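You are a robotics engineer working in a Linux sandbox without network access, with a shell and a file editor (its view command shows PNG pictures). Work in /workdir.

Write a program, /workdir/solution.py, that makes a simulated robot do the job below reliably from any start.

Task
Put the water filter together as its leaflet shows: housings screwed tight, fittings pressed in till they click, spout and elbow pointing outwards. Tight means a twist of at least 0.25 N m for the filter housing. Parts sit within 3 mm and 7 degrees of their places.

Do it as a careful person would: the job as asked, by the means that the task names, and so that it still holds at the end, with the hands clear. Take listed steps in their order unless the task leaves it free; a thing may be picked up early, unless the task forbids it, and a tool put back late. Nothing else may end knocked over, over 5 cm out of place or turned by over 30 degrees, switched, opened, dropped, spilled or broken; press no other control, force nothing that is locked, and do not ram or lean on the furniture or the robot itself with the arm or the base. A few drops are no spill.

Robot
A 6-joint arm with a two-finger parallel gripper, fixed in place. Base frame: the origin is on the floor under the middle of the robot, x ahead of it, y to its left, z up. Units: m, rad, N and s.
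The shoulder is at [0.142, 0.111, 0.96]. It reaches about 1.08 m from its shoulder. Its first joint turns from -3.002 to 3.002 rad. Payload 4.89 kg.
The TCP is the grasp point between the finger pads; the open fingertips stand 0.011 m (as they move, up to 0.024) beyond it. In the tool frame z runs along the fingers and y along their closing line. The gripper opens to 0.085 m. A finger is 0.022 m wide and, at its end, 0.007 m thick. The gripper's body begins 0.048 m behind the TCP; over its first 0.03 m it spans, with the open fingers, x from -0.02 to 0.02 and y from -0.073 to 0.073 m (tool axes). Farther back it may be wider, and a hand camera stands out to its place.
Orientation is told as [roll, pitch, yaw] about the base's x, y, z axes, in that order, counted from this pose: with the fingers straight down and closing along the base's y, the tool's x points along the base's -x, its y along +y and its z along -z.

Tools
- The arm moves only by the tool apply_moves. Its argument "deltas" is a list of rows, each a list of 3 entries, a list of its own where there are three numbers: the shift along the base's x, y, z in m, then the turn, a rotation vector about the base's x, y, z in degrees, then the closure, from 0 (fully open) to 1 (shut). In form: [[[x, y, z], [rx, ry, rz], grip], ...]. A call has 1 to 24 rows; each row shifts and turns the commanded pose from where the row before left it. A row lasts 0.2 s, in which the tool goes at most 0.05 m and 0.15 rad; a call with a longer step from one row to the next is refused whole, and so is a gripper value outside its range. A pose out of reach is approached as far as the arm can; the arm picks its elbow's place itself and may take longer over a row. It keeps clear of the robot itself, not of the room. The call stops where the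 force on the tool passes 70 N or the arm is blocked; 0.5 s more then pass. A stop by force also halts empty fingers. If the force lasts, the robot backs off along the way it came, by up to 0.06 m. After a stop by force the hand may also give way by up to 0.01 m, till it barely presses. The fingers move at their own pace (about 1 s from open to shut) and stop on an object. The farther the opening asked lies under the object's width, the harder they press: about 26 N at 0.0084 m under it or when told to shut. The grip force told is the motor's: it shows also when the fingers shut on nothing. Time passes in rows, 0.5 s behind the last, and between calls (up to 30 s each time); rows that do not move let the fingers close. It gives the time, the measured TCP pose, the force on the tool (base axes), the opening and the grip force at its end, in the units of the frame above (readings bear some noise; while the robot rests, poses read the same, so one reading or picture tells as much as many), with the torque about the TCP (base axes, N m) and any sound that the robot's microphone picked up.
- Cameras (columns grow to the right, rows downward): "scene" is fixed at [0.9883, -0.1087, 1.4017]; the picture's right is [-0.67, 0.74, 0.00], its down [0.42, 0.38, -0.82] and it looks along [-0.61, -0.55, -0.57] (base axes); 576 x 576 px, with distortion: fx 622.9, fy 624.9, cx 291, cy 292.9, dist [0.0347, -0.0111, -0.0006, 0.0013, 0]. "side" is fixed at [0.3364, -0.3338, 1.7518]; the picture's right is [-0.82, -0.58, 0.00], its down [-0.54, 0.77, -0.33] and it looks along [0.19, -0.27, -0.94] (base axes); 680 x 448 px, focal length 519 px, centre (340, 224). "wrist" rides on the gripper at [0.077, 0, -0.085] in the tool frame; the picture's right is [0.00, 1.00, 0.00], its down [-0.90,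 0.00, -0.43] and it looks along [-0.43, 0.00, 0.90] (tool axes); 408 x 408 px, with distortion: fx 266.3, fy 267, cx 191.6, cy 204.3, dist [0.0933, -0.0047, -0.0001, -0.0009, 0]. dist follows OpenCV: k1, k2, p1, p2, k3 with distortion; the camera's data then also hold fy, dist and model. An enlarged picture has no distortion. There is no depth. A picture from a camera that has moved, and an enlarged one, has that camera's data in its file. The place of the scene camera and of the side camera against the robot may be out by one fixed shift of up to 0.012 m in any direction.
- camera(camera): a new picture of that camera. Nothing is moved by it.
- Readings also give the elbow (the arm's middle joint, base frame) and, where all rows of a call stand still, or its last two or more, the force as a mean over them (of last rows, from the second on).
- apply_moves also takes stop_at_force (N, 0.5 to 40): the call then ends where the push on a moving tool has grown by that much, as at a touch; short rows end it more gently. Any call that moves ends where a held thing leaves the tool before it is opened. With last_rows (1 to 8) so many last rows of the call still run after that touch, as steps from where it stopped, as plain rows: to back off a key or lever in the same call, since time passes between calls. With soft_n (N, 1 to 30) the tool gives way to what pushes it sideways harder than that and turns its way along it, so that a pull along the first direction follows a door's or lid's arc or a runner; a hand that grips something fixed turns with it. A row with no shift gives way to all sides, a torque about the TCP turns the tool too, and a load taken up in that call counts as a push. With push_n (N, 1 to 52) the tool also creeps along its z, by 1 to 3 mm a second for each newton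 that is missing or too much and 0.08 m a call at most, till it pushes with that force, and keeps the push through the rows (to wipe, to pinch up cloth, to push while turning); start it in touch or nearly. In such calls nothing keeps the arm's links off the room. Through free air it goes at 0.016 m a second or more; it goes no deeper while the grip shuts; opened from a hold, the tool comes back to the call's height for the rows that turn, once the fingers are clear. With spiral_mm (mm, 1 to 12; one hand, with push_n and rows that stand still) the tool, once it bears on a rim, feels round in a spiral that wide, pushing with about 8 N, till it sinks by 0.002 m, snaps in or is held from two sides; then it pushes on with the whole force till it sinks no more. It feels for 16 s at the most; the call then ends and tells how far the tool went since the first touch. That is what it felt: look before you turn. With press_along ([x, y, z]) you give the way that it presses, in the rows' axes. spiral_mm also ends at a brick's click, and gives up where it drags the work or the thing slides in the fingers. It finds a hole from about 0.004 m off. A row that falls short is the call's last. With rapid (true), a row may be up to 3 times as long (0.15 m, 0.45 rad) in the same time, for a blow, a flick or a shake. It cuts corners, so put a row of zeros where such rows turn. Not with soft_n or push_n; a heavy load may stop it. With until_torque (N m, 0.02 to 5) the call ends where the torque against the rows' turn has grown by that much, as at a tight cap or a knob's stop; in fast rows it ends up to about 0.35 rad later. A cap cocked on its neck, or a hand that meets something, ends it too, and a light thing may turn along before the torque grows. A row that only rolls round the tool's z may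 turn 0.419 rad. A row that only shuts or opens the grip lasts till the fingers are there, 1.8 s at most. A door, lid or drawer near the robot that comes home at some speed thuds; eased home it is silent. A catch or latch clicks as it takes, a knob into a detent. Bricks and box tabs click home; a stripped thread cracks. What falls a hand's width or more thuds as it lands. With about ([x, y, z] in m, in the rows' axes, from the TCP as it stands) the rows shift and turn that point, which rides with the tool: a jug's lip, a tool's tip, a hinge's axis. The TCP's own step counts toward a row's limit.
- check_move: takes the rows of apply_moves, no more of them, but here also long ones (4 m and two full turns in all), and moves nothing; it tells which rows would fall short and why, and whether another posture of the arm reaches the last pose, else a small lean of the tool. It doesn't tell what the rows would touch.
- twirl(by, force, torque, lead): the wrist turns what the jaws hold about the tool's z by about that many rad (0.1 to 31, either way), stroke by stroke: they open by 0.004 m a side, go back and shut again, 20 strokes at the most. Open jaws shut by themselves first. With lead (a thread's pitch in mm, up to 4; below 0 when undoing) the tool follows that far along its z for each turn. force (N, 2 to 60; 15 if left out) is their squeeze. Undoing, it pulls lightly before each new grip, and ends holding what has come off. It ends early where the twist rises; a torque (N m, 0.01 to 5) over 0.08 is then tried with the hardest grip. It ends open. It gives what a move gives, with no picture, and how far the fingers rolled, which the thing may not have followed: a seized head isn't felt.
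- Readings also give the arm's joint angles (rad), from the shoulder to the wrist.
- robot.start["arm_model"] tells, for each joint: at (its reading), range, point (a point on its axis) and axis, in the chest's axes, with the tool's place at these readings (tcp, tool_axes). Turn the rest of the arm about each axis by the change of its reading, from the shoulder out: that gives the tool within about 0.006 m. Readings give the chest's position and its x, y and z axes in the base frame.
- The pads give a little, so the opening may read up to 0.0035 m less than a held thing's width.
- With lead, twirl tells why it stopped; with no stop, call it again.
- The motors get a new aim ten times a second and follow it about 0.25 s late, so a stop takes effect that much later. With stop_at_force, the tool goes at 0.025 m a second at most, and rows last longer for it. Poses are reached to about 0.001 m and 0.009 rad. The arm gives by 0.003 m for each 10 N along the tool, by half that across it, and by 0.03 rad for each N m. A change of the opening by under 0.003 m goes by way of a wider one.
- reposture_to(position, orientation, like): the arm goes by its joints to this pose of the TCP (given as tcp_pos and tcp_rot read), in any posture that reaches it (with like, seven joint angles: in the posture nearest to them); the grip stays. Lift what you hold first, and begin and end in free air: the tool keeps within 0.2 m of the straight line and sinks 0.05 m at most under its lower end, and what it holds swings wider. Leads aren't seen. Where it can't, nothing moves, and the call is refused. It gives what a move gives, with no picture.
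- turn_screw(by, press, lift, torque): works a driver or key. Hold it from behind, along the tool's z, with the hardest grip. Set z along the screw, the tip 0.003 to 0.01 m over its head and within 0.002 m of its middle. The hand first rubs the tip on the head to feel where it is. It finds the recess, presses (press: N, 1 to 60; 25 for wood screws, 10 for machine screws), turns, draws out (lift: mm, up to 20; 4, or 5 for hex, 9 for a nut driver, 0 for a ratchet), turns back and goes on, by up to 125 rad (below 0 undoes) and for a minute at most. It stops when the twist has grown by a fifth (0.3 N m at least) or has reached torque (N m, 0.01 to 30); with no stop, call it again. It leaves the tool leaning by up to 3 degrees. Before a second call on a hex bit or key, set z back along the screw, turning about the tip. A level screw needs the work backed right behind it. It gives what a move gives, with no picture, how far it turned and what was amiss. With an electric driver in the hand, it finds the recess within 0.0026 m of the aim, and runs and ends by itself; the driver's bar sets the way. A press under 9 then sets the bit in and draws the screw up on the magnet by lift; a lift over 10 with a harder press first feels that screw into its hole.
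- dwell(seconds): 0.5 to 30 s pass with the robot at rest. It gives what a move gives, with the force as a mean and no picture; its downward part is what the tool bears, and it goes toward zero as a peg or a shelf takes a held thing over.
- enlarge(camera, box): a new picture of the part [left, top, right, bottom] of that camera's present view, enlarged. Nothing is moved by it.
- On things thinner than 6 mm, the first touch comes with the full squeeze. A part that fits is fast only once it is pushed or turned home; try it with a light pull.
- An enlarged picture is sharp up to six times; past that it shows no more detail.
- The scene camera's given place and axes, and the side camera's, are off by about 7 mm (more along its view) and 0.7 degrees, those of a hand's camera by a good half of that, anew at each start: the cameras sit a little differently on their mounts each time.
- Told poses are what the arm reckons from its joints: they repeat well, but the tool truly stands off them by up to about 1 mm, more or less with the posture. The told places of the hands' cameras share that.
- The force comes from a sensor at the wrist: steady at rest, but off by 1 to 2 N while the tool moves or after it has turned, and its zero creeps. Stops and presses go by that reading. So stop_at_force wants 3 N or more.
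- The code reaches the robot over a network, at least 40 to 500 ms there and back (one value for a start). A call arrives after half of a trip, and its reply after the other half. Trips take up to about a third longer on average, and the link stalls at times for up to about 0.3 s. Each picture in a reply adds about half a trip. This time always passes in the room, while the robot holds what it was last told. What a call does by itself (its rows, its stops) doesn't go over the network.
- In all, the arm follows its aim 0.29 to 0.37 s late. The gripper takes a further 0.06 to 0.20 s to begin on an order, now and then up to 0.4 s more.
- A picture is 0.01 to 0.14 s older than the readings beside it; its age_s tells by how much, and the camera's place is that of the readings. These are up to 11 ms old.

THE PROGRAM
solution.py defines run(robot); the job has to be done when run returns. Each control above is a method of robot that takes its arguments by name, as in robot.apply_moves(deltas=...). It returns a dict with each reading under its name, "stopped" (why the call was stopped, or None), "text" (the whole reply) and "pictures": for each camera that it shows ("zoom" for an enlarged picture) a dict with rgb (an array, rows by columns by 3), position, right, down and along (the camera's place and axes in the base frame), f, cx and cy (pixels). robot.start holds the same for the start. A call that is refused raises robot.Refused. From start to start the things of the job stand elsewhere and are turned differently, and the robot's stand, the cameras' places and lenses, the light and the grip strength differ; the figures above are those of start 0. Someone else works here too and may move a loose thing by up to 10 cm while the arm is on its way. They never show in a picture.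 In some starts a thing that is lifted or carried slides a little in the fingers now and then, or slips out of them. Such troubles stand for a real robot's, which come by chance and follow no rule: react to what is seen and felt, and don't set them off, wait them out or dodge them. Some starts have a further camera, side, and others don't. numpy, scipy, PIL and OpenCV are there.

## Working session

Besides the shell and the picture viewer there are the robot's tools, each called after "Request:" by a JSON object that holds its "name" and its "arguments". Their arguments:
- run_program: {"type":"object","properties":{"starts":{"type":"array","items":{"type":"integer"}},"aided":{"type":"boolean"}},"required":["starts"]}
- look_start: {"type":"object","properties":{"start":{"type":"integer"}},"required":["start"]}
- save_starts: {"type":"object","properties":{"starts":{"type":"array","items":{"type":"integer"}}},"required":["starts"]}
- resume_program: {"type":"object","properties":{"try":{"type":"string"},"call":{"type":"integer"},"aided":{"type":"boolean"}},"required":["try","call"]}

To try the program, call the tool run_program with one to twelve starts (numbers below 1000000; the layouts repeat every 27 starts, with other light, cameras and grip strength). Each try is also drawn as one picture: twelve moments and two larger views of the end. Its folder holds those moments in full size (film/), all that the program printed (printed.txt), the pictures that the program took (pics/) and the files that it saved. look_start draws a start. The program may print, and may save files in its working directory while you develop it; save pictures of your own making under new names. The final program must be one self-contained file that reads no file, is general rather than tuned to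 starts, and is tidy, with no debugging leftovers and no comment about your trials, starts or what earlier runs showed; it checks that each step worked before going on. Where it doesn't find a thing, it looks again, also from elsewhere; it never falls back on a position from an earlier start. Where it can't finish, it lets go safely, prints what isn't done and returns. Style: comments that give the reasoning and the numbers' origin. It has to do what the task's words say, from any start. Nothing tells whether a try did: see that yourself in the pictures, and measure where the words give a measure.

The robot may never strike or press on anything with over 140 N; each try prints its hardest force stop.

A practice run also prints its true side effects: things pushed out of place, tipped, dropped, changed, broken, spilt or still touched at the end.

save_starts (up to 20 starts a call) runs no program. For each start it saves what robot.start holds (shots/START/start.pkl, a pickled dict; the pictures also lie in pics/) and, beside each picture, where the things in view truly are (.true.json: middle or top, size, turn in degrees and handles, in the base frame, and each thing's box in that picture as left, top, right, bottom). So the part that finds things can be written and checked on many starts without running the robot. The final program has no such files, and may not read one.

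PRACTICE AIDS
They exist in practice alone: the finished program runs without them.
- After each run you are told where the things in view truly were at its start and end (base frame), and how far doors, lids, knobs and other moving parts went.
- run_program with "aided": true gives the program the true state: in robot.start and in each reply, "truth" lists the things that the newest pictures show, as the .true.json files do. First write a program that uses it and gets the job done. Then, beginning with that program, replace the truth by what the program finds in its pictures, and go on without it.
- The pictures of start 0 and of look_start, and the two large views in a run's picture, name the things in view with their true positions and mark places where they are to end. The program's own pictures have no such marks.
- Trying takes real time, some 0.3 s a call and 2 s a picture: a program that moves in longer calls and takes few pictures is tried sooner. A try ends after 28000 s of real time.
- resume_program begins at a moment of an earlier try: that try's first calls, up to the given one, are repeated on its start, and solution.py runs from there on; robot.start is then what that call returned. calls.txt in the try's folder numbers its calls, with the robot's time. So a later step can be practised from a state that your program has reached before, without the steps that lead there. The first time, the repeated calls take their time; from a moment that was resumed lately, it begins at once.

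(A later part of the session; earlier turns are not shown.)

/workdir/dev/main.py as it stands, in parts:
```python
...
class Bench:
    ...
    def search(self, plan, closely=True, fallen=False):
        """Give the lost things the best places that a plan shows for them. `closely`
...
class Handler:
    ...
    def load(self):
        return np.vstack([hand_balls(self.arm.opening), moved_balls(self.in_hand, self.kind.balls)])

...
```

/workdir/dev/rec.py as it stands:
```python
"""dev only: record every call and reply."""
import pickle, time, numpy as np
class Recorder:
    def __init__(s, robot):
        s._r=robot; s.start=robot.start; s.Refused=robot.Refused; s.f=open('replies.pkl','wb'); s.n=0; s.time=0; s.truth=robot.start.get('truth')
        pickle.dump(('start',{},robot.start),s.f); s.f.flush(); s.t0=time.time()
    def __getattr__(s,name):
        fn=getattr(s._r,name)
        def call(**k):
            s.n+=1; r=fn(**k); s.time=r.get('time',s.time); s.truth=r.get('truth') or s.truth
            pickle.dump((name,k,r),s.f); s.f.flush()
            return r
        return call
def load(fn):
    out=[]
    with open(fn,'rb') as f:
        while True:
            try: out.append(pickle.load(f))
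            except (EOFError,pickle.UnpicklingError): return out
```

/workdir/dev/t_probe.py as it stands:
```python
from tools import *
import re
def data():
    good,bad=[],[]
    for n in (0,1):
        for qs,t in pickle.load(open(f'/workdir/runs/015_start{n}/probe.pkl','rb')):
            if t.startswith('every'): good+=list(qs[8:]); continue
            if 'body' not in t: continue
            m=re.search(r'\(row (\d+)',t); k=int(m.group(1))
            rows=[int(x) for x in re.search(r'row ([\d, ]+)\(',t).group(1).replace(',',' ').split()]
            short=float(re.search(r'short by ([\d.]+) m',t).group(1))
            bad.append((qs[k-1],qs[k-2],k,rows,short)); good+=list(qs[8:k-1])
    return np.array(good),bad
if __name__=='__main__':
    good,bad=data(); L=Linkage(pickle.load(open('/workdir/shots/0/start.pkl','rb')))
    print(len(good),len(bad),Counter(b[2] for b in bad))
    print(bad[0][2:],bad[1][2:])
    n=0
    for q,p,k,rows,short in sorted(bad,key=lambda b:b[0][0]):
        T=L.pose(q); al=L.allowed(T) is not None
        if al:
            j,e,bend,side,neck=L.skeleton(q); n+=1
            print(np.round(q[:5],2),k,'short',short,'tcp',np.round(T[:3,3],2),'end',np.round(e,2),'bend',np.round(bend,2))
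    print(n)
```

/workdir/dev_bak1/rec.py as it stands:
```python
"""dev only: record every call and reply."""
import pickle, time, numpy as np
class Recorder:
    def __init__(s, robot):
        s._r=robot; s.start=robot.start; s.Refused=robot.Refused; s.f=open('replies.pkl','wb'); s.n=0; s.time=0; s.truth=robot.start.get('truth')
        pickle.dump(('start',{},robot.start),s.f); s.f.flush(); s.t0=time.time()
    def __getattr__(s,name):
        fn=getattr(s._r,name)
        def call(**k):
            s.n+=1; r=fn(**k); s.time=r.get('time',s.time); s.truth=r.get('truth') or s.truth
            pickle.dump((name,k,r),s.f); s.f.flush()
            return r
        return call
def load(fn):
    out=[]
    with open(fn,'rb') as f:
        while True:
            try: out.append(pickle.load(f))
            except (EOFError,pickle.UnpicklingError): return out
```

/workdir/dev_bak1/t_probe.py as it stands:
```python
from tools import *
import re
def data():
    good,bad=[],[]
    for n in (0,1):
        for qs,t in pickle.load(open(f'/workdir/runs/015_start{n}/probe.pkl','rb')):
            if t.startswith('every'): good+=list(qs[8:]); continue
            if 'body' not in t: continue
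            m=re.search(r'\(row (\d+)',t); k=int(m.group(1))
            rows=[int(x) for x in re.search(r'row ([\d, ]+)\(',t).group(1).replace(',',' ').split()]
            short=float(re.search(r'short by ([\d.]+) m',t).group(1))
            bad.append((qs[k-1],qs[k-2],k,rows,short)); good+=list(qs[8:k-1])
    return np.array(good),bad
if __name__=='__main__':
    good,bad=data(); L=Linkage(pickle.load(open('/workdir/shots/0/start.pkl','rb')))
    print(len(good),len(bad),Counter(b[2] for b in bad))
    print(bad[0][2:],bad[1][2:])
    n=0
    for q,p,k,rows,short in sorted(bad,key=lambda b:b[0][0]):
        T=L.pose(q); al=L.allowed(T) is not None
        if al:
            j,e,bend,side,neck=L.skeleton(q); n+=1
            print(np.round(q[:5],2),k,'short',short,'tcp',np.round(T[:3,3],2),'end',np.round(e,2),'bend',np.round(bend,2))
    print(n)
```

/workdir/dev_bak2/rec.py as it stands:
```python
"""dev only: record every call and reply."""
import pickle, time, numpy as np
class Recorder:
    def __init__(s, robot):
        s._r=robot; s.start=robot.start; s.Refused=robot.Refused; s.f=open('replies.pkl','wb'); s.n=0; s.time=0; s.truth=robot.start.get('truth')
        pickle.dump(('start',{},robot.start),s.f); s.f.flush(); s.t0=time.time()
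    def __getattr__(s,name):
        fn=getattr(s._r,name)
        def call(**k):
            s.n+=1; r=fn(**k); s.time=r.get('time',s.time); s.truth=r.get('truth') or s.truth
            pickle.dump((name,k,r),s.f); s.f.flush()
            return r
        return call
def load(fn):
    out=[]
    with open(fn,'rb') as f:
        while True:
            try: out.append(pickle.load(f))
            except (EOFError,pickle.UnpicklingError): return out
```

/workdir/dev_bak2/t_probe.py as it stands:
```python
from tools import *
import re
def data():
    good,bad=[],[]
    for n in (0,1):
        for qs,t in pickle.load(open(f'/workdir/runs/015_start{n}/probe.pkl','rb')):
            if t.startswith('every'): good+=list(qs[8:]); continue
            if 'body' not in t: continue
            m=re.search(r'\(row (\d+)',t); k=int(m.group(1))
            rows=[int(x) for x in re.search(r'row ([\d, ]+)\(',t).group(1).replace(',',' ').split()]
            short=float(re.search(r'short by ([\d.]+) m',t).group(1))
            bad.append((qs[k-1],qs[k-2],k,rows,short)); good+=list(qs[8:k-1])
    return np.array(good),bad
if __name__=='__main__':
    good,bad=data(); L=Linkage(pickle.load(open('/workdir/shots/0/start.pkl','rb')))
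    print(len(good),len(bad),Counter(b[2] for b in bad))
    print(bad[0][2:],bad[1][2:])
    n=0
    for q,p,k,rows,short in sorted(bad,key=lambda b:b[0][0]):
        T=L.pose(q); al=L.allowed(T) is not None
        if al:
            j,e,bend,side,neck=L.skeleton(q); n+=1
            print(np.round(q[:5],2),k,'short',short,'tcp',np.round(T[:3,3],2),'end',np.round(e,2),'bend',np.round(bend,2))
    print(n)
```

Request:
{"name": "run_program", "arguments": {"starts": [17,18,19,20,21,22,23,24]}}

```text
start 17: the program ran to its end; ended at 1309 s after 618 calls; force stops 0; side effects: none; picture: runs/032_start17/film.png
truly, at the start (base frame, m): filter base middle [0.537, 0.482, 0.771], turned -92.0 degrees; housing seal middle [0.701, 0.501, 0.743], turned 80.0 degrees; sediment cartridge middle [0.658, 0.705, 0.789], turned -119.0 degrees; cartridge bung middle [0.392, 0.695, 0.749], turned -52.0 degrees; housing seal middle [0.67, 0.407, 0.743], turned -76.0 degrees; carbon cartridge middle [0.53, 0.72, 0.789], turned -151.0 degrees; cartridge bung middle [0.602, 0.747, 0.749], turned 80.0 degrees; housing seal middle [0.705, 0.28, 0.743], turned -76.0 degrees; mineral cartridge middle [0.559, 0.657, 0.789], turned 174.0 degrees; cartridge bung middle [0.383, 0.647, 0.749], turned -151.0 degrees; filter housing middle [0.466, 0.157, 0.809], turned 117.0 degrees; filter housing middle [0.549, 0.285, 0.809], turned -80.0 degrees; filter housing middle [0.574, 0.186, 0.809], turned 135.0 degrees; inlet elbow middle [0.387, 0.199, 0.749], turned -79.0 degrees; pressure meter middle [0.33, 0.567, 0.76], turned 139.0 degrees; flush stopper middle [0.466, 0.27, 0.756], turned -68.0 degrees
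truly, at the end (base frame, m): filter base middle [0.537, 0.482, 0.771], turned -93.0 degrees; housing seal middle [0.568, 0.568, 0.771], turned 89.0 degrees; sediment cartridge middle [0.568, 0.568, 0.837], turned -121.0 degrees; cartridge bung middle [0.568, 0.568, 0.886], turned -61.0 degrees; housing seal middle [0.56, 0.392, 0.771], turned -78.0 degrees; carbon cartridge middle [0.564, 0.481, 0.837], turned 165.0 degrees; cartridge bung middle [0.56, 0.393, 0.886], turned 53.0 degrees; housing seal middle [0.563, 0.481, 0.771], turned -65.0 degrees; mineral cartridge middle [0.56, 0.393, 0.837], turned 162.0 degrees; cartridge bung middle [0.564, 0.48, 0.886], turned 144.0 degrees; filter housing middle [0.568, 0.568, 0.844], turned 150.0 degrees; filter housing middle [0.564, 0.48, 0.844], turned -75.0 degrees; filter housing middle [0.56, 0.392, 0.844], turned 154.0 degrees; inlet elbow middle [0.502, 0.601, 0.79], turned -94.0 degrees; pressure meter middle [0.499, 0.538, 0.789], turned 74.0 degrees; flush stopper middle [0.497, 0.483, 0.785], turned -88.0 degrees
The filter is assembled.

start 18: the program ran to its end; ended at 1260 s after 545 calls; force stops 0; side effects: none; picture: runs/032_start18/film.png
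truly, at the start (base frame, m): filter base middle [0.398, -0.608, 0.771], turned -180.0 degrees; housing seal middle [0.483, -0.73, 0.743], turned -180.0 degrees; sediment cartridge middle [0.664, -0.766, 0.789], turned 161.0 degrees; cartridge bung middle [0.288, -0.484, 0.749], turned -81.0 degrees; housing seal middle [0.198, -0.563, 0.743], turned 113.0 degrees; carbon cartridge middle [0.592, -0.642, 0.789], turned 167.0 degrees; cartridge bung middle [0.191, -0.472, 0.749], turned -101.0 degrees; housing seal middle [0.261, -0.757, 0.743], turned -131.0 degrees; mineral cartridge middle [0.672, -0.526, 0.789], turned 101.0 degrees; cartridge bung middle [0.676, -0.655, 0.749], turned -28.0 degrees; filter housing middle [0.114, -0.596, 0.809], turned -95.0 degrees; filter housing middle [0.376, -0.769, 0.809], turned 87.0 degrees; filter housing middle [0.114, -0.677, 0.809], turned 108.0 degrees; inlet elbow middle [0.683, -0.594, 0.749], turned -144.0 degrees; pressure meter middle [0.45, -0.397, 0.76], turned -73.0 degrees; flush stopper middle [0.356, -0.708, 0.756], turned -60.0 degrees
truly, at the end (base frame, m): filter base middle [0.399, -0.608, 0.771], turned 178.0 degrees; housing seal middle [0.31, -0.633, 0.771], turned 29.0 degrees; sediment cartridge middle [0.486, -0.638, 0.837], turned 162.0 degrees; cartridge bung middle [0.397, -0.635, 0.886], turned -74.0 degrees; housing seal middle [0.398, -0.635, 0.771], turned 64.0 degrees; carbon cartridge middle [0.397, -0.635, 0.837], turned 152.0 degrees; cartridge bung middle [0.486, -0.638, 0.886], turned -26.0 degrees; housing seal middle [0.486, -0.637, 0.771], turned -118.0 degrees; mineral cartridge middle [0.31, -0.633, 0.837], turned 74.0 degrees; cartridge bung middle [0.31, -0.633,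 0.886], turned 4.0 degrees; filter housing middle [0.31, -0.633, 0.844], turned -69.0 degrees; filter housing middle [0.486, -0.637, 0.844], turned 89.0 degrees; filter housing middle [0.398, -0.635, 0.844], turned 134.0 degrees; inlet elbow middle [0.518, -0.571, 0.79], turned 179.0 degrees; pressure meter middle [0.455, -0.569, 0.789], turned -107.0 degrees; flush stopper middle [0.4, -0.568, 0.785], turned 147.0 degrees
inlet elbow: it does not show under the hand
inlet elbow: the inlet elbow is not where it was
The filter is assembled.

start 19: the program ran to its end; ended at 1198 s after 543 calls; force stops 0; side effects: none; picture: runs/032_start19/film.png
truly, at the start (base frame, m): filter base middle [0.55, 0.445, 0.771], turned -90.0 degrees; housing seal middle [0.561, 0.639, 0.743], turned -26.0 degrees; sediment cartridge middle [0.748, 0.737, 0.789], turned -175.0 degrees; cartridge bung middle [0.398, 0.66, 0.749], turned -60.0 degrees; housing seal middle [0.67, 0.447, 0.743], turned -53.0 degrees; carbon cartridge middle [0.752, 0.426, 0.789], turned -61.0 degrees; cartridge bung middle [0.644, 0.676, 0.749], turned 169.0 degrees; housing seal middle [0.714, 0.548, 0.743], turned 111.0 degrees; mineral cartridge middle [0.453, 0.727, 0.789], turned -18.0 degrees; cartridge bung middle [0.448, 0.636, 0.749], turned -116.0 degrees; filter housing middle [0.37, 0.198, 0.809], turned -18.0 degrees; filter housing middle [0.588, 0.227, 0.809], turned -162.0 degrees; filter housing middle [0.779, 0.204, 0.809], turned 39.0 degrees; inlet elbow middle [0.547, 0.685, 0.749], turned -40.0 degrees; pressure meter middle [0.447, 0.34, 0.76], turned -175.0 degrees; flush stopper middle [0.473, 0.231, 0.756], turned 68.0 degrees
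truly, at the end (base frame, m): filter base middle [0.549, 0.445, 0.771], turned -90.0 degrees; housing seal middle [0.576, 0.445, 0.771], turned -37.0 degrees; sediment cartridge middle [0.577, 0.533, 0.837], turned 172.0 degrees; cartridge bung middle [0.577, 0.533, 0.886], turned -93.0 degrees; housing seal middle [0.577, 0.533, 0.771], turned -54.0 degrees; carbon cartridge middle [0.576, 0.446, 0.837], turned -50.0 degrees; cartridge bung middle [0.577, 0.358, 0.886], turned -177.0 degrees; housing seal middle [0.576, 0.357, 0.771], turned 154.0 degrees; mineral cartridge middle [0.576, 0.357, 0.837], turned -53.0 degrees; cartridge bung middle [0.576, 0.445, 0.886], turned -134.0 degrees; filter housing middle [0.575, 0.357, 0.844], turned -10.0 degrees; filter housing middle [0.576, 0.445, 0.844], turned -159.0 degrees; filter housing middle [0.577, 0.533, 0.844], turned 50.0 degrees; inlet elbow middle [0.51, 0.564, 0.79], turned -91.0 degrees; pressure meter middle [0.509, 0.5, 0.789], turned 153.0 degrees; flush stopper middle [0.509, 0.445, 0.785], turned 53.0 degrees
The filter is assembled.

start 20: the program ran to its end; ended at 1214 s after 578 calls; force stops 0; side effects: none; picture: runs/032_start20/film.png
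truly, at the start (base frame, m): filter base middle [0.396, -0.664, 0.771], turned -180.0 degrees; housing seal middle [0.655, -0.687, 0.743], turned -167.0 degrees; sediment cartridge middle [0.573, -0.684, 0.789], turned 174.0 degrees; cartridge bung middle [0.561, -0.519, 0.761], turned -70.0 degrees; housing seal middle [0.39, -0.803, 0.743], turned 173.0 degrees; carbon cartridge middle [0.576, -0.75, 0.789], turned -75.0 degrees; cartridge bung middle [0.429, -0.428, 0.749], turned 165.0 degrees; housing seal middle [0.306, -0.865, 0.743], turned 10.0 degrees; mineral cartridge middle [0.633, -0.556, 0.789], turned 85.0 degrees; cartridge bung middle [0.407, -0.526, 0.749], turned -91.0 degrees; filter housing middle [0.127, -0.631, 0.809], turned 28.0 degrees; filter housing middle [0.191, -0.728, 0.809], turned 163.0 degrees; filter housing middle [0.198, -0.813, 0.809], turned 88.0 degrees; inlet elbow middle [0.455, -0.773, 0.749], turned -89.0 degrees; pressure meter middle [0.627, -0.467, 0.76], turned 125.0 degrees; flush stopper middle [0.186, -0.534, 0.756], turned 45.0 degrees
truly, at the end (base frame, m): filter base middle [0.396, -0.664, 0.771], turned 179.0 degrees; housing seal middle [0.395, -0.692, 0.771], turned 166.0 degrees; sediment cartridge middle [0.483, -0.692, 0.837], turned 166.0 degrees; cartridge bung middle [0.395, -0.692, 0.886], turned -91.0 degrees; housing seal middle [0.483, -0.692, 0.771], turned -111.0 degrees; carbon cartridge middle [0.396, -0.692, 0.837], turned -91.0 degrees; cartridge bung middle [0.307, -0.691, 0.886], turned 26.0 degrees; housing seal middle [0.308, -0.69, 0.771], turned 26.0 degrees; mineral cartridge middle [0.308, -0.691, 0.837], turned 61.0 degrees; cartridge bung middle [0.483, -0.692, 0.886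], turned -81.0 degrees; filter housing middle [0.307, -0.69, 0.844], turned 21.0 degrees; filter housing middle [0.483, -0.692, 0.844], turned 164.0 degrees; filter housing middle [0.395, -0.691, 0.844], turned 110.0 degrees; inlet elbow middle [0.514, -0.625, 0.79], turned 180.0 degrees; pressure meter middle [0.451, -0.625, 0.789], turned 60.0 degrees; flush stopper middle [0.396, -0.624, 0.785], turned 57.0 degrees
The filter is assembled.

start 21: the program ran to its end; ended at 1562 s after 692 calls; force stops 0; side effects: none; picture: runs/032_start21/film.png
truly, at the start (base frame, m): filter base middle [0.445, -0.6, 0.771], turned 180.0 degrees; housing seal middle [0.57, -0.737, 0.743], turned -54.0 degrees; sediment cartridge middle [0.623, -0.64, 0.789], turned 77.0 degrees; cartridge bung middle [0.498, -0.76, 0.749], turned 21.0 degrees; housing seal middle [0.436, -0.759, 0.743], turned -165.0 degrees; carbon cartridge middle [0.713, -0.669, 0.789], turned -82.0 degrees; cartridge bung middle [0.724, -0.602, 0.749], turned -140.0 degrees; housing seal middle [0.346, -0.74, 0.743], turned -166.0 degrees; mineral cartridge middle [0.659, -0.532, 0.789], turned -146.0 degrees; cartridge bung middle [0.328, -0.395, 0.749], turned 152.0 degrees; filter housing middle [0.158, -0.609, 0.809], turned 102.0 degrees; filter housing middle [0.262, -0.593, 0.809], turned -178.0 degrees; filter housing middle [0.243, -0.779, 0.809], turned 91.0 degrees; inlet elbow middle [0.273, -0.52, 0.749], turned 126.0 degrees; pressure meter middle [0.266, -0.705, 0.76], turned 26.0 degrees; flush stopper middle [0.433, -0.76, 0.749], turned -36.0 degrees
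truly, at the end (base frame, m): filter base middle [0.446, -0.6, 0.771], turned 179.0 degrees; housing seal middle [0.445, -0.627, 0.771], turned -68.0 degrees; sediment cartridge middle [0.534, -0.628, 0.837], turned 67.0 degrees; cartridge bung middle [0.533, -0.628, 0.886], turned 37.0 degrees; housing seal middle [0.533, -0.628, 0.771], turned -90.0 degrees; carbon cartridge middle [0.445, -0.627, 0.837], turned -109.0 degrees; cartridge bung middle [0.445, -0.627, 0.886], turned -163.0 degrees; housing seal middle [0.357, -0.624, 0.771], turned -152.0 degrees; mineral cartridge middle [0.358, -0.625, 0.837], turned -173.0 degrees; cartridge bung middle [0.358, -0.625, 0.886], turned 166.0 degrees; filter housing middle [0.357, -0.625, 0.844], turned 112.0 degrees; filter housing middle [0.445, -0.627, 0.844], turned -163.0 degrees; filter housing middle [0.533, -0.628, 0.844], turned 93.0 degrees; inlet elbow middle [0.565, -0.562, 0.79], turned 179.0 degrees; pressure meter middle [0.502, -0.561, 0.789], turned -4.0 degrees; flush stopper middle [0.447, -0.56, 0.785], turned 12.0 degrees
flush stopper: stopped in row 8: the held thing left the tool; the commanded pose is now the measured one
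inlet elbow: it has slid too far in the fingers
The filter is assembled.

start 22: the program ran to its end; ended at 1198 s after 556 calls; force stops 0; side effects: none; picture: runs/032_start22/film.png
truly, at the start (base frame, m): filter base middle [0.557, 0.487, 0.771], turned -91.0 degrees; housing seal middle [0.603, 0.775, 0.743], turned -176.0 degrees; sediment cartridge middle [0.627, 0.702, 0.789], turned 23.0 degrees; cartridge bung middle [0.343, 0.516, 0.749], turned 75.0 degrees; housing seal middle [0.69, 0.512, 0.743], turned 46.0 degrees; carbon cartridge middle [0.481, 0.71, 0.789], turned -168.0 degrees; cartridge bung middle [0.33, 0.335, 0.749], turned -71.0 degrees; housing seal middle [0.697, 0.362, 0.743], turned -84.0 degrees; mineral cartridge middle [0.418, 0.739, 0.789], turned 137.0 degrees; cartridge bung middle [0.449, 0.472, 0.749], turned 150.0 degrees; filter housing middle [0.384, 0.258, 0.809], turned -108.0 degrees; filter housing middle [0.566, 0.253, 0.809], turned -161.0 degrees; filter housing middle [0.659, 0.272, 0.809], turned 147.0 degrees; inlet elbow middle [0.666, 0.38, 0.751], turned 75.0 degrees; pressure meter middle [0.488, 0.291, 0.76], turned -52.0 degrees; flush stopper middle [0.444, 0.355, 0.756], turned -114.0 degrees
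truly, at the end (base frame, m): filter base middle [0.556, 0.487, 0.771], turned -92.0 degrees; housing seal middle [0.583, 0.486, 0.771], turned 150.0 degrees; sediment cartridge middle [0.586, 0.575, 0.837], turned 24.0 degrees; cartridge bung middle [0.58, 0.398, 0.886], turned 106.0 degrees; housing seal middle [0.585, 0.574, 0.771], turned 61.0 degrees; carbon cartridge middle [0.584, 0.486, 0.837], turned -164.0 degrees; cartridge bung middle [0.584, 0.485, 0.886], turned -29.0 degrees; housing seal middle [0.58, 0.398, 0.771], turned -68.0 degrees; mineral cartridge middle [0.581, 0.398, 0.837], turned 109.0 degrees; cartridge bung middle [0.585, 0.574, 0.886], turned -169.0 degrees; filter housing middle [0.586, 0.574, 0.844], turned -104.0 degrees; filter housing middle [0.581, 0.398, 0.844], turned -160.0 degrees; filter housing middle [0.583, 0.486, 0.844], turned 157.0 degrees; inlet elbow middle [0.519, 0.606, 0.79], turned -90.0 degrees; pressure meter middle [0.518, 0.543, 0.789], turned -98.0 degrees; flush stopper middle [0.516, 0.488, 0.785], turned -122.0 degrees
spout: it met something over its seat
The filter is assembled.

start 23: the program ran to its end; ended at 1848 s after 851 calls; force stops 0; side effects: none; picture: runs/032_start23/film.png
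truly, at the start (base frame, m): filter base middle [0.445, -0.6, 0.771], turned 180.0 degrees; housing seal middle [0.538, -0.751, 0.743], turned -172.0 degrees; sediment cartridge middle [0.653, -0.513, 0.789], turned 65.0 degrees; cartridge bung middle [0.74, -0.669, 0.749], turned -180.0 degrees; housing seal middle [0.44, -0.755, 0.743], turned -174.0 degrees; carbon cartridge middle [0.674, -0.67, 0.789], turned -42.0 degrees; cartridge bung middle [0.427, -0.495, 0.749], turned 37.0 degrees; housing seal middle [0.343, -0.75, 0.743], turned -173.0 degrees; mineral cartridge middle [0.734, -0.588, 0.789], turned 177.0 degrees; cartridge bung middle [0.491, -0.382, 0.749], turned 55.0 degrees; filter housing middle [0.199, -0.521, 0.809], turned 56.0 degrees; filter housing middle [0.238, -0.616, 0.809], turned 170.0 degrees; filter housing middle [0.242, -0.726, 0.809], turned -105.0 degrees; inlet elbow middle [0.534, -0.749, 0.751], turned -18.0 degrees; pressure meter middle [0.652, -0.42, 0.76], turned -63.0 degrees; flush stopper middle [0.53, -0.5, 0.756], turned -82.0 degrees
truly, at the end (base frame, m): filter base middle [0.444, -0.599, 0.771], turned 179.0 degrees; housing seal middle [0.356, -0.625, 0.771], turned -118.0 degrees; sediment cartridge middle [0.532, -0.627, 0.837], turned 60.0 degrees; cartridge bung middle [0.444, -0.626, 0.886], turned 143.0 degrees; housing seal middle [0.532, -0.627, 0.771], turned -158.0 degrees; carbon cartridge middle [0.444, -0.627, 0.837], turned -63.0 degrees; cartridge bung middle [0.357, -0.625, 0.886], turned 122.0 degrees; housing seal middle [0.444, -0.626, 0.771], turned -178.0 degrees; mineral cartridge middle [0.357, -0.625, 0.837], turned 148.0 degrees; cartridge bung middle [0.531, -0.627, 0.886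], turned 78.0 degrees; filter housing middle [0.356, -0.625, 0.844], turned 73.0 degrees; filter housing middle [0.444, -0.626, 0.844], turned -176.0 degrees; filter housing middle [0.532, -0.627, 0.844], turned -118.0 degrees; inlet elbow middle [-0.097, -0.464, 0.749], turned -113.0 degrees; pressure meter middle [0.5, -0.56, 0.789], turned 174.0 degrees; flush stopper middle [0.445, -0.559, 0.785], turned -90.0 degrees
bung: a bung seems to have moved
housing: stopped in row 8: the held thing left the tool; the commanded pose is now the measured one
inlet elbow: it has slid too far in the fingers
inlet elbow: stopped in row 11: the held thing left the tool; the commanded pose is now the measured one
inlet elbow: found no way to take it
inlet elbow: found no way to take it
inlet elbow: found no way to take it
Not done: inlet elbow

start 24: the program ran to its end; ended at 1274 s after 588 calls; force stops 0; side effects: none; picture: runs/032_start24/film.png
truly, at the start (base frame, m): filter base middle [0.539, 0.477, 0.771], turned -83.0 degrees; housing seal middle [0.754, 0.542, 0.743], turned -30.0 degrees; sediment cartridge middle [0.756, 0.467, 0.789], turned 106.0 degrees; cartridge bung middle [0.621, 0.68, 0.749], turned -137.0 degrees; housing seal middle [0.67, 0.478, 0.743], turned -170.0 degrees; carbon cartridge middle [0.502, 0.68, 0.789], turned 30.0 degrees; cartridge bung middle [0.329, 0.616, 0.749], turned 161.0 degrees; housing seal middle [0.67, 0.384, 0.743], turned 94.0 degrees; mineral cartridge middle [0.428, 0.739, 0.789], turned -97.0 degrees; cartridge bung middle [0.422, 0.64, 0.749], turned -35.0 degrees; filter housing middle [0.637, 0.206, 0.809], turned 166.0 degrees; filter housing middle [0.525, 0.264, 0.809],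 turned -95.0 degrees; filter housing middle [0.683, 0.287, 0.809], turned -87.0 degrees; inlet elbow middle [0.41, 0.264, 0.749], turned 50.0 degrees; pressure meter middle [0.677, 0.523, 0.752], turned -126.0 degrees; flush stopper middle [0.335, 0.448, 0.756], turned 178.0 degrees
truly, at the end (base frame, m): filter base middle [0.538, 0.476, 0.771], turned -83.0 degrees; housing seal middle [0.564, 0.479, 0.771], turned 36.0 degrees; sediment cartridge middle [0.555, 0.566, 0.837], turned 117.0 degrees; cartridge bung middle [0.555, 0.566, 0.886], turned -132.0 degrees; housing seal middle [0.574, 0.392, 0.771], turned 179.0 degrees; carbon cartridge middle [0.565, 0.479, 0.837], turned 19.0 degrees; cartridge bung middle [0.564, 0.479, 0.886], turned 170.0 degrees; housing seal middle [0.554, 0.566, 0.771], turned 86.0 degrees; mineral cartridge middle [0.574, 0.392, 0.837], turned -135.0 degrees; cartridge bung middle [0.575, 0.392, 0.886], turned -12.0 degrees; filter housing middle [0.554, 0.566, 0.844], turned -178.0 degrees; filter housing middle [0.575, 0.391, 0.844], turned -92.0 degrees; filter housing middle [0.564, 0.479, 0.844], turned -83.0 degrees; inlet elbow middle [0.484, 0.589, 0.79], turned -82.0 degrees; pressure meter middle [0.492, 0.526, 0.789], turned 146.0 degrees; flush stopper middle [0.498, 0.471, 0.785], turned 160.0 degrees
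The filter is assembled.
```

View /workdir/runs/032_start23/film.png

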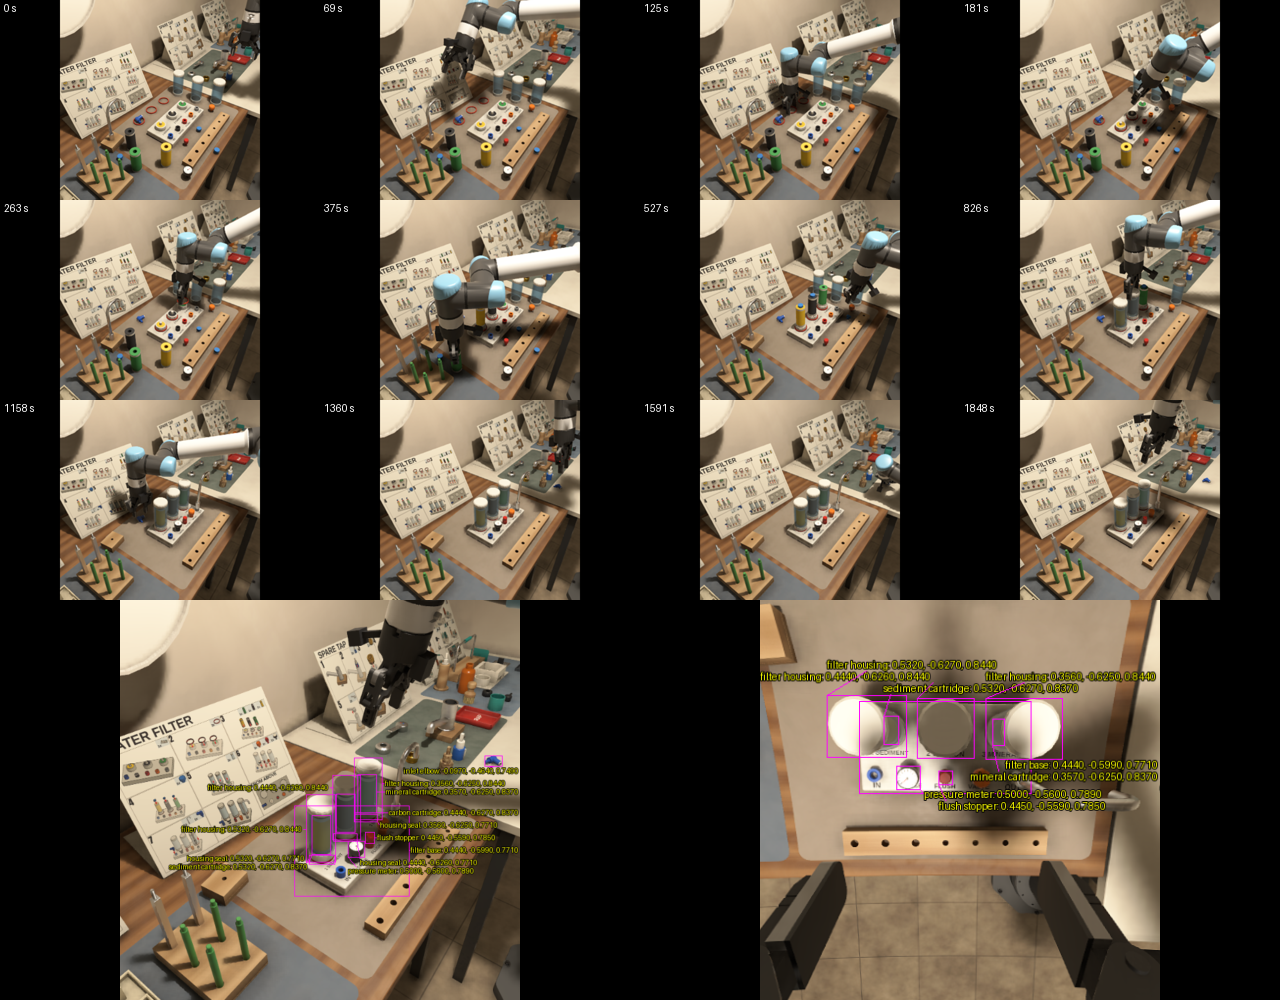

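```bash
cd /workdir/runs/032_start23; ls; ls pics | wc -l; ls pics | tail -150 | grep png | tr '\n' ' '; sed -n '640,760p' calls.txt | tr '\n' ';' | cut -c1-3000
```

```text
calls.txt
film
film.png
pics
printed.txt
solution.py
722
701_zoom.png 703_zoom.png 704_zoom.png 705_zoom.png 706_zoom.png 708_zoom.png 709_zoom.png 710_zoom.png 711_zoom.png 713_zoom.png 714_zoom.png 715_zoom.png 716_zoom.png 719_zoom.png 720_zoom.png 721_zoom.png 722_zoom.png 724_zoom.png 725_zoom.png 726_zoom.png 727_zoom.png 729_zoom.png 731_zoom.png 732_zoom.png 733_zoom.png 735_zoom.png 737_zoom.png 739_zoom.png 741_zoom.png 743_zoom.png 744_zoom.png 745_zoom.png 746_zoom.png 748_zoom.png 750_zoom.png 761_zoom.png 763_zoom.png 773_zoom.png 775_zoom.png 785_zoom.png 788_zoom.png 798_zoom.png 800_zoom.png 810_zoom.png 812_zoom.png 823_zoom.png 825_zoom.png 835_zoom.png 837_zoom.png 847_zoom.png 849_zoom.png 860_zoom.png 862_zoom.png 872_zoom.png 874_zoom.png 877_zoom.png 879_zoom.png 881_zoom.png 882_zoom.png 883_zoom.png 884_zoom.png 886_zoom.png 888_zoom.png 890_zoom.png 892_zoom.png 894_zoom.png 895_zoom.png 896_zoom.png 897_zoom.png 899_zoom.png 901_zoom.png 903_zoom.png 904_zoom.png 905_zoom.png 906_zoom.png 640 1308.2 s enlarge;641 1308.3 s enlarge;642 1312.5 s apply_moves;643 1312.5 s enlarge;644 1312.6 s enlarge;645 1312.7 s enlarge;646 1312.8 s enlarge;647 1317.0 s apply_moves;648 1317.0 s enlarge;649 1317.1 s enlarge;650 1317.2 s enlarge;651 1317.3 s enlarge;652 1335.2 s apply_moves;653 1335.2 s enlarge;654 1335.3 s enlarge;655 1335.4 s enlarge;656 1335.5 s enlarge;657 1339.5 s apply_moves;658 1339.5 s enlarge;659 1339.6 s enlarge;660 1339.7 s enlarge;661 1339.8 s enlarge;662 1343.8 s apply_moves;663 1343.8 s enlarge;664 1343.9 s enlarge;665 1344.0 s enlarge;666 1344.1 s enlarge;667 1349.7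 s apply_moves;668 1352.0 s apply_moves;669 1352.0 s enlarge;670 1352.1 s enlarge;671 1352.2 s enlarge;672 1352.3 s enlarge;673 1354.9 s apply_moves;674 1354.9 s enlarge;675 1355.0 s enlarge;676 1355.1 s enlarge;677 1355.2 s enlarge;678 1359.6 s apply_moves;679 1359.6 s enlarge;680 1359.7 s enlarge;681 1359.8 s enlarge;682 1359.9 s enlarge;683 1377.9 s apply_moves;684 1378.0 s enlarge;685 1380.3 s apply_moves;686 1380.4 s enlarge;687 1386.7 s apply_moves;688 1386.7 s enlarge;689 1392.5 s apply_moves;690 1392.6 s enlarge;691 1395.2 s apply_moves;692 1395.3 s enlarge;693 1395.4 s enlarge;694 1395.5 s enlarge;695 1395.6 s enlarge;696 1400.7 s apply_moves;697 1400.8 s enlarge;698 1402.7 s apply_moves;699 1402.8 s enlarge;700 1412.1 s apply_moves;701 1417.7 s apply_moves;702 1419.9 s apply_moves;703 1424.2 s apply_moves;704 1428.9 s apply_moves;705 1429.8 s apply_moves;706 1431.2 s apply_moves;707 1436.9 s apply_moves;708 1438.8 s apply_moves;709 1438.8 s enlarge;710 1440.4 s apply_moves;711 1440.4 s enlarge;712 1447.0 s apply_moves;713 1452.6 s apply_moves;714 1454.9 s apply_moves;715 1459.2 s apply_moves;716 1464.2 s apply_moves;717 1465.1 s apply_moves;718 1466.6 s apply_moves;719 1472.3 s apply_moves;720 1474.2 s apply_moves;721 1474.2 s enlarge;722 1475.8 s apply_moves;723 1475.8 s enlarge;724 1481.2 s apply_moves;725 1486.7 s apply_moves;726 1488.8 s apply_moves;727 1493.1 s apply_moves;728 1496.9 s apply_moves;729 1497.8 s apply_moves;730 1499.2 s apply_moves;731 1505.0 s apply_moves;732 1506.5 s apply_moves;733 1506.5 s enlarge;734 1508.0 s apply_moves;735 1508.1 s enlarge;736 1513.7 s apply_moves;737 1519.3 s apply_moves;738 1521.6 s apply_moves;739 1525.8 s apply_moves;740 1529.5 s apply_moves;741 1530.4 s apply_moves;742 1531.9 s apply_moves;743 1537.5 s apply_moves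;744 1539.2 s apply_moves;745 1539.2 s enlarge;746 1540.8 s apply_moves;747 1540.8 s enlarge;748 1543.9 s apply_moves;749 1549.5 s apply_moves;750 1551.9 s apply_moves;751 1556.2 s apply_moves;752 1559.9 s apply_moves;753 1560.8 s apply_moves;754 1562.3 s apply_moves;755 1568.0 s apply_moves;756 1570.5 s apply_moves;757 1570.5 s enlarge;758 1571.8 s apply_moves;759 1571.9 s enlarge;760 1574.8 s apply_moves;
```

```bash
cd /workdir/runs/032_start23; python - <<'E'
import cv2,numpy as np,json
ids=[729,735,737,743,748,750,761,763,773,785,798,810,823,835,847,860,872,877,886,899]
ims=[]
for i in ids:
    im=cv2.imread(f'pics/{i}_zoom.png'); im=cv2.resize(im,(260,260),interpolation=cv2.INTER_AREA)
    j=json.load(open(f'pics/{i}_zoom.json'))
    cv2.putText(im,f'{i} '+' '.join('%.2f'%x for x in j['position']),(3,12),0,.42,(0,160,0),1); ims.append(im)
cv2.imwrite('/workdir/m.png',np.vstack([np.hstack(ims[k:k+5]) for k in range(0,20,5)]))
E
sed -n '560,640p' calls.txt | grep -v enlarge | tr '\n' ';'; ls pics | grep png | awk -F_ '$1>560 && $1<680{printf "%s ",$1}'
```

```text
560 1184.4 s apply_moves;562 1185.8 s apply_moves;563 1190.5 s apply_moves;564 1191.8 s apply_moves;565 1193.1 s apply_moves;566 1197.7 s apply_moves;568 1200.5 s apply_moves;570 1202.6 s apply_moves;575 1206.2 s apply_moves;577 1211.8 s apply_moves;578 1213.1 s apply_moves;580 1217.9 s apply_moves;581 1223.5 s apply_moves;582 1226.3 s apply_moves;585 1227.4 s apply_moves;586 1231.5 s apply_moves;587 1232.8 s apply_moves;589 1234.4 s apply_moves;590 1238.5 s apply_moves;592 1240.5 s apply_moves;593 1242.3 s apply_moves;594 1243.4 s apply_moves;595 1244.7 s apply_moves;596 1247.5 s apply_moves;598 1251.2 s apply_moves;600 1254.3 s apply_moves;601 1259.0 s apply_moves;604 1260.1 s apply_moves;605 1264.2 s apply_moves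;606 1265.5 s apply_moves;608 1267.1 s apply_moves;609 1270.0 s apply_moves;610 1271.3 s apply_moves;611 1273.4 s apply_moves;616 1277.7 s apply_moves;621 1291.6 s apply_moves;626 1297.5 s apply_moves;627 1301.2 s apply_moves;632 1303.9 s apply_moves;637 1308.0 s apply_moves;561 563 566 571 572 577 580 581 587 589 591 596 597 601 605 609 615 617 619 620 621 622 624 627 632 633 637 640 646 648 651 652 656 661 662 663 664 666 667 668 669 672 673 674 675 678 679 
```

View /workdir/m.png

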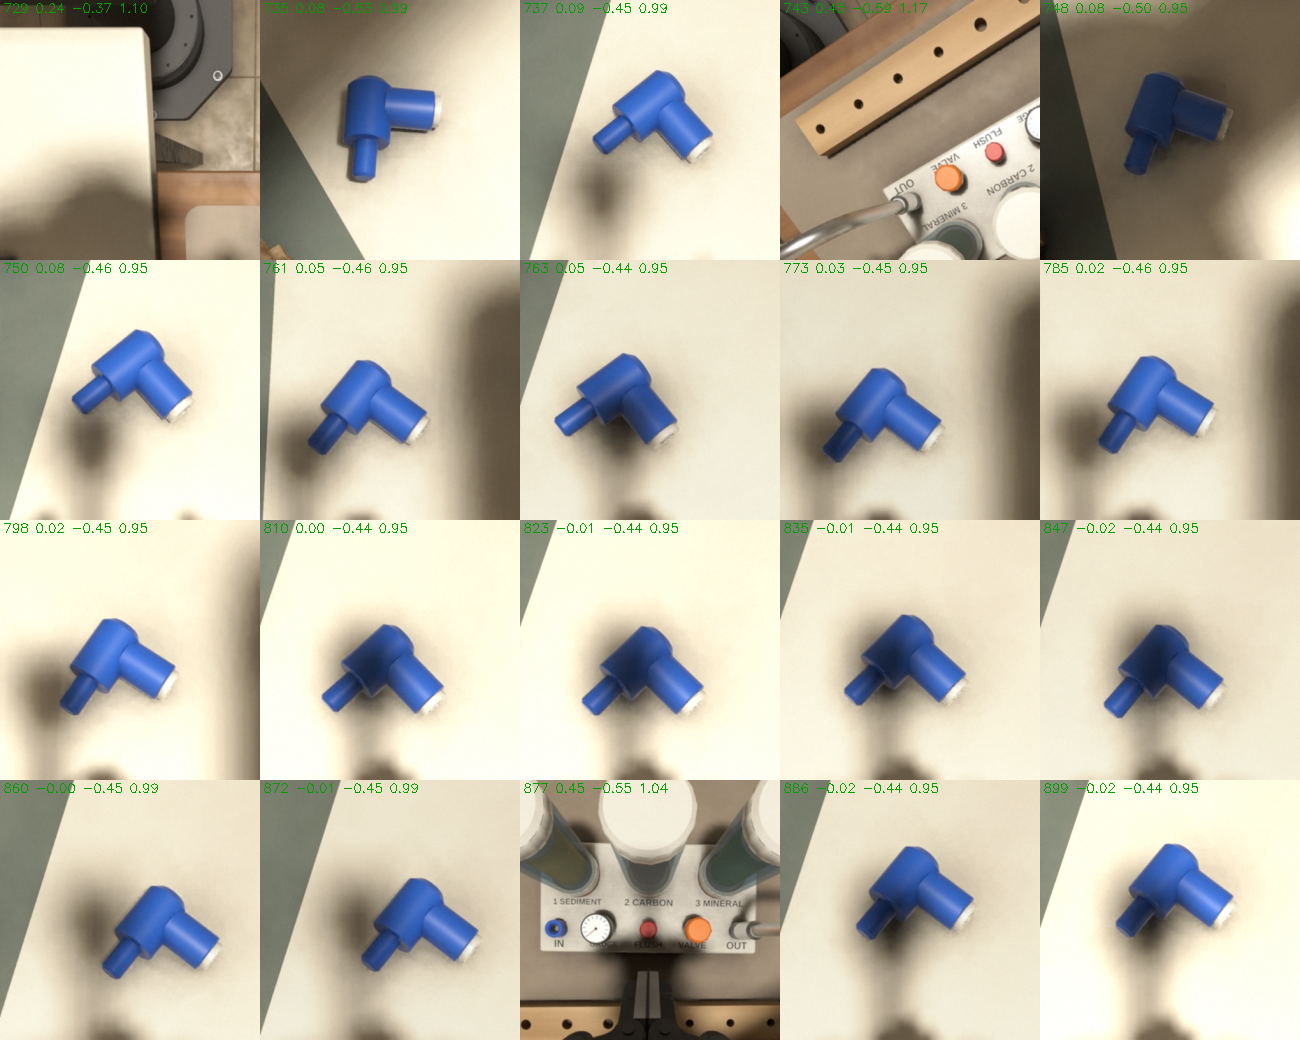

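```bash
cd /workdir/dev; cat > x.py <<'E'
from rec import load
import glob,numpy as np,re
for d in sorted(glob.glob('/workdir/runs/0[12][0-9]_start*')+glob.glob('/workdir/runs/030_start*')):
    try: L=open(d+'/log.txt').read().split('\n')
    except Exception: continue
    ev=[(i,l) for i,l in enumerate(L) if 'TROUBLE' in l and ('left the tool' in l or 'fingers are empty' in l)]
    if not ev: continue
    try: R=load(d+'/replies.pkl')
    except Exception: continue
    for i,l in ev:
        n=int(l.split()[0]); tk=[x for x in L[:i] if ' take ' in x and 'cost' in x][-1]
        if n+4>=len(R): continue
        rep=R[n][2]; 
        if 'tcp_pos' not in rep: continue
        kind=tk.split('take ')[1].split(' cost')[0]; key=kind.split()[-1]
        tcp=np.array(rep['tcp_pos'])
        before=[t for t in R[n-1][2].get('truth',[]) if key in t['name']]
        later=[t for t in R[min(n+12,len(R)-1)][2].get('truth',[]) if key in t['name']]
        if before:
            held=min(before,key=lambda t:np.linalg.norm(np.array(t['centre'])-R[n-1][2].get('tcp_pos',tcp)))
            others=[np.array(t['centre']) for t in before if t is not held]
            c=[np.array(t['centre']) for t in later if all(np.linalg.norm(np.array(t['centre'])-o)>.004 for o in others)]
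        else: c=[]
        print(d[-11:],n,kind[-9:],re.search(r'cost \S+ (\S+)',tk).group(1),'h %.0f'%((tcp[2]-.74)*1e3),'rows',len(R[n][1].get('deltas',[])),str(rep['stopped'])[11:17],'travel',[int(np.linalg.norm((x-tcp)[:2])*1e3) for x in c])
E
python x.py
```

```text
/014_start0 441 housing 0,0,0,0 h 290 rows 11 row 7: travel [81]
024_start11 262 bung 0,0,0,0 h 186 rows 11 row 8: travel [23]
024_start11 423 housing 0,0,0,0 h 289 rows 14 row 7: travel [0]
024_start11 522 ure meter 0,0,-15,0 h 135 rows 24 row 9: travel [20]
024_start11 715 let elbow 1,270,-15,0 h 106 rows 11 row 11 travel [42]
/024_start2 195 cartridge 0,0,-8,0 h 169 rows 8 row 8: travel [100]
/024_start7 214 cartridge 0,0,0,0 h 260 rows 19 row 9: travel [92]
/024_start7 506 spout 0,0,0,0 h 344 rows 21 row 8: travel []
025_start10 403 housing 0,0,0,0 h 277 rows 12 row 7: travel [6]
025_start12 75 seal 0,0,0,0 h 86 rows 13 row 13 travel [6]
025_start12 453 seal 0,0,0,0 h 87 rows 21 row 21 travel [1]
/025_start3 660 let elbow 44,0,-90,0 h 221 rows 23 row 18 travel [38]
026_start12 167 cartridge 0,0,0,0 h 245 rows 16 row 8: travel [25]
026_start12 458 valve 0,0,-8,-4 h 149 rows 13 row 10 travel []
026_start34 75 seal 0,0,0,0 h 176 rows 16 row 7: travel [11]
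027_start27 188 cartridge 0,0,0,0 h 159 rows 10 row 9: travel [141]
027_start27 487 h stopper 0,0,-15,-4 h 113 rows 24 row 13 travel [45]
027_start37 149 let elbow 1,270,90,0 h 24 rows 1  travel [17]
027_start38 519 let elbow 1,270,60,0 h 139 rows 24 row 13 travel [81]
028_start36 191 cartridge 0,0,-8,0 h 267 rows 23 row 7: travel [33]
028_start41 494 spout 0,180,-38,0 h 317 rows 24 row 7: travel []
028_start42 510 let elbow 2,90,-105,-7 h 237 rows 24 row 12 travel [220]
029_start41 289 bung 0,0,0,-10 h 188 rows 15 row 13 travel [174]
029_start41 361 bung 0,0,38,-10 h 107 rows 23 row 22 travel [20]
029_start41 618 spout 0,0,-8,0 h 179 rows 4  travel []
029_start56 76 seal 0,0,0,0 h 146 rows 14 row 11 travel [50]
029_start56 269 bung 0,0,0,0 h 198 rows 10 row 10 travel [142]
029_start57 239 cartridge 0,0,0,0 h 169 rows 9 row 9: travel [89]
030_start61 279 housing 0,0,0,0 h 305 rows 15 row 8: travel [8]
030_start63 132 seal 0,0,0,0 h 41 rows 12 row 12 travel [0]
030_start65 250 bung 0,0,0,0 h 192 rows 11 row 9: travel [93]
```

```bash
cd /workdir/runs/032_start23; python - <<'E'
import cv2,numpy as np,json,glob
ids=[615,617,619,624,627,632,633,637,640,646,648,651,652,656,661]
ims=[]
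for i in ids:
    f=glob.glob(f'pics/{i}_*.png')[0]
    im=cv2.imread(f); im=cv2.resize(im,(260,260),interpolation=cv2.INTER_AREA)
    j=json.load(open(f[:-4]+'.json'))
    cv2.putText(im,f'{i} '+' '.join('%.2f'%x for x in j['position']),(3,12),0,.42,(0,160,0),1); ims.append(im)
cv2.imwrite('/workdir/m.png',np.vstack([np.hstack(ims[k:k+5]) for k in range(0,15,5)]))
E
cat /workdir/dev/t_probe3.py | head -40
```

```text
from t_probe import *
good,bad=data(); L=Linkage(pickle.load(open('/workdir/shots/0/start.pkl','rb')))
for name,Q in (('good',good),('bad',[b[0] for b in bad])):
    R=[]
    for q in Q:
        j,e,bend,side,neck=L.skeleton(q); r=norm((e-L.shoulder)[:2])
        if r<.29 and e[2]<.97 and abs(q[0])<1.8: R.append((round(r,3),round(e[2],2),round(q[0],2),round(q[2],2)))
    print(name,len(R),sorted(R)[:24])
print(np.sort(good[:,2])[-10:]); print(L.limits)
```

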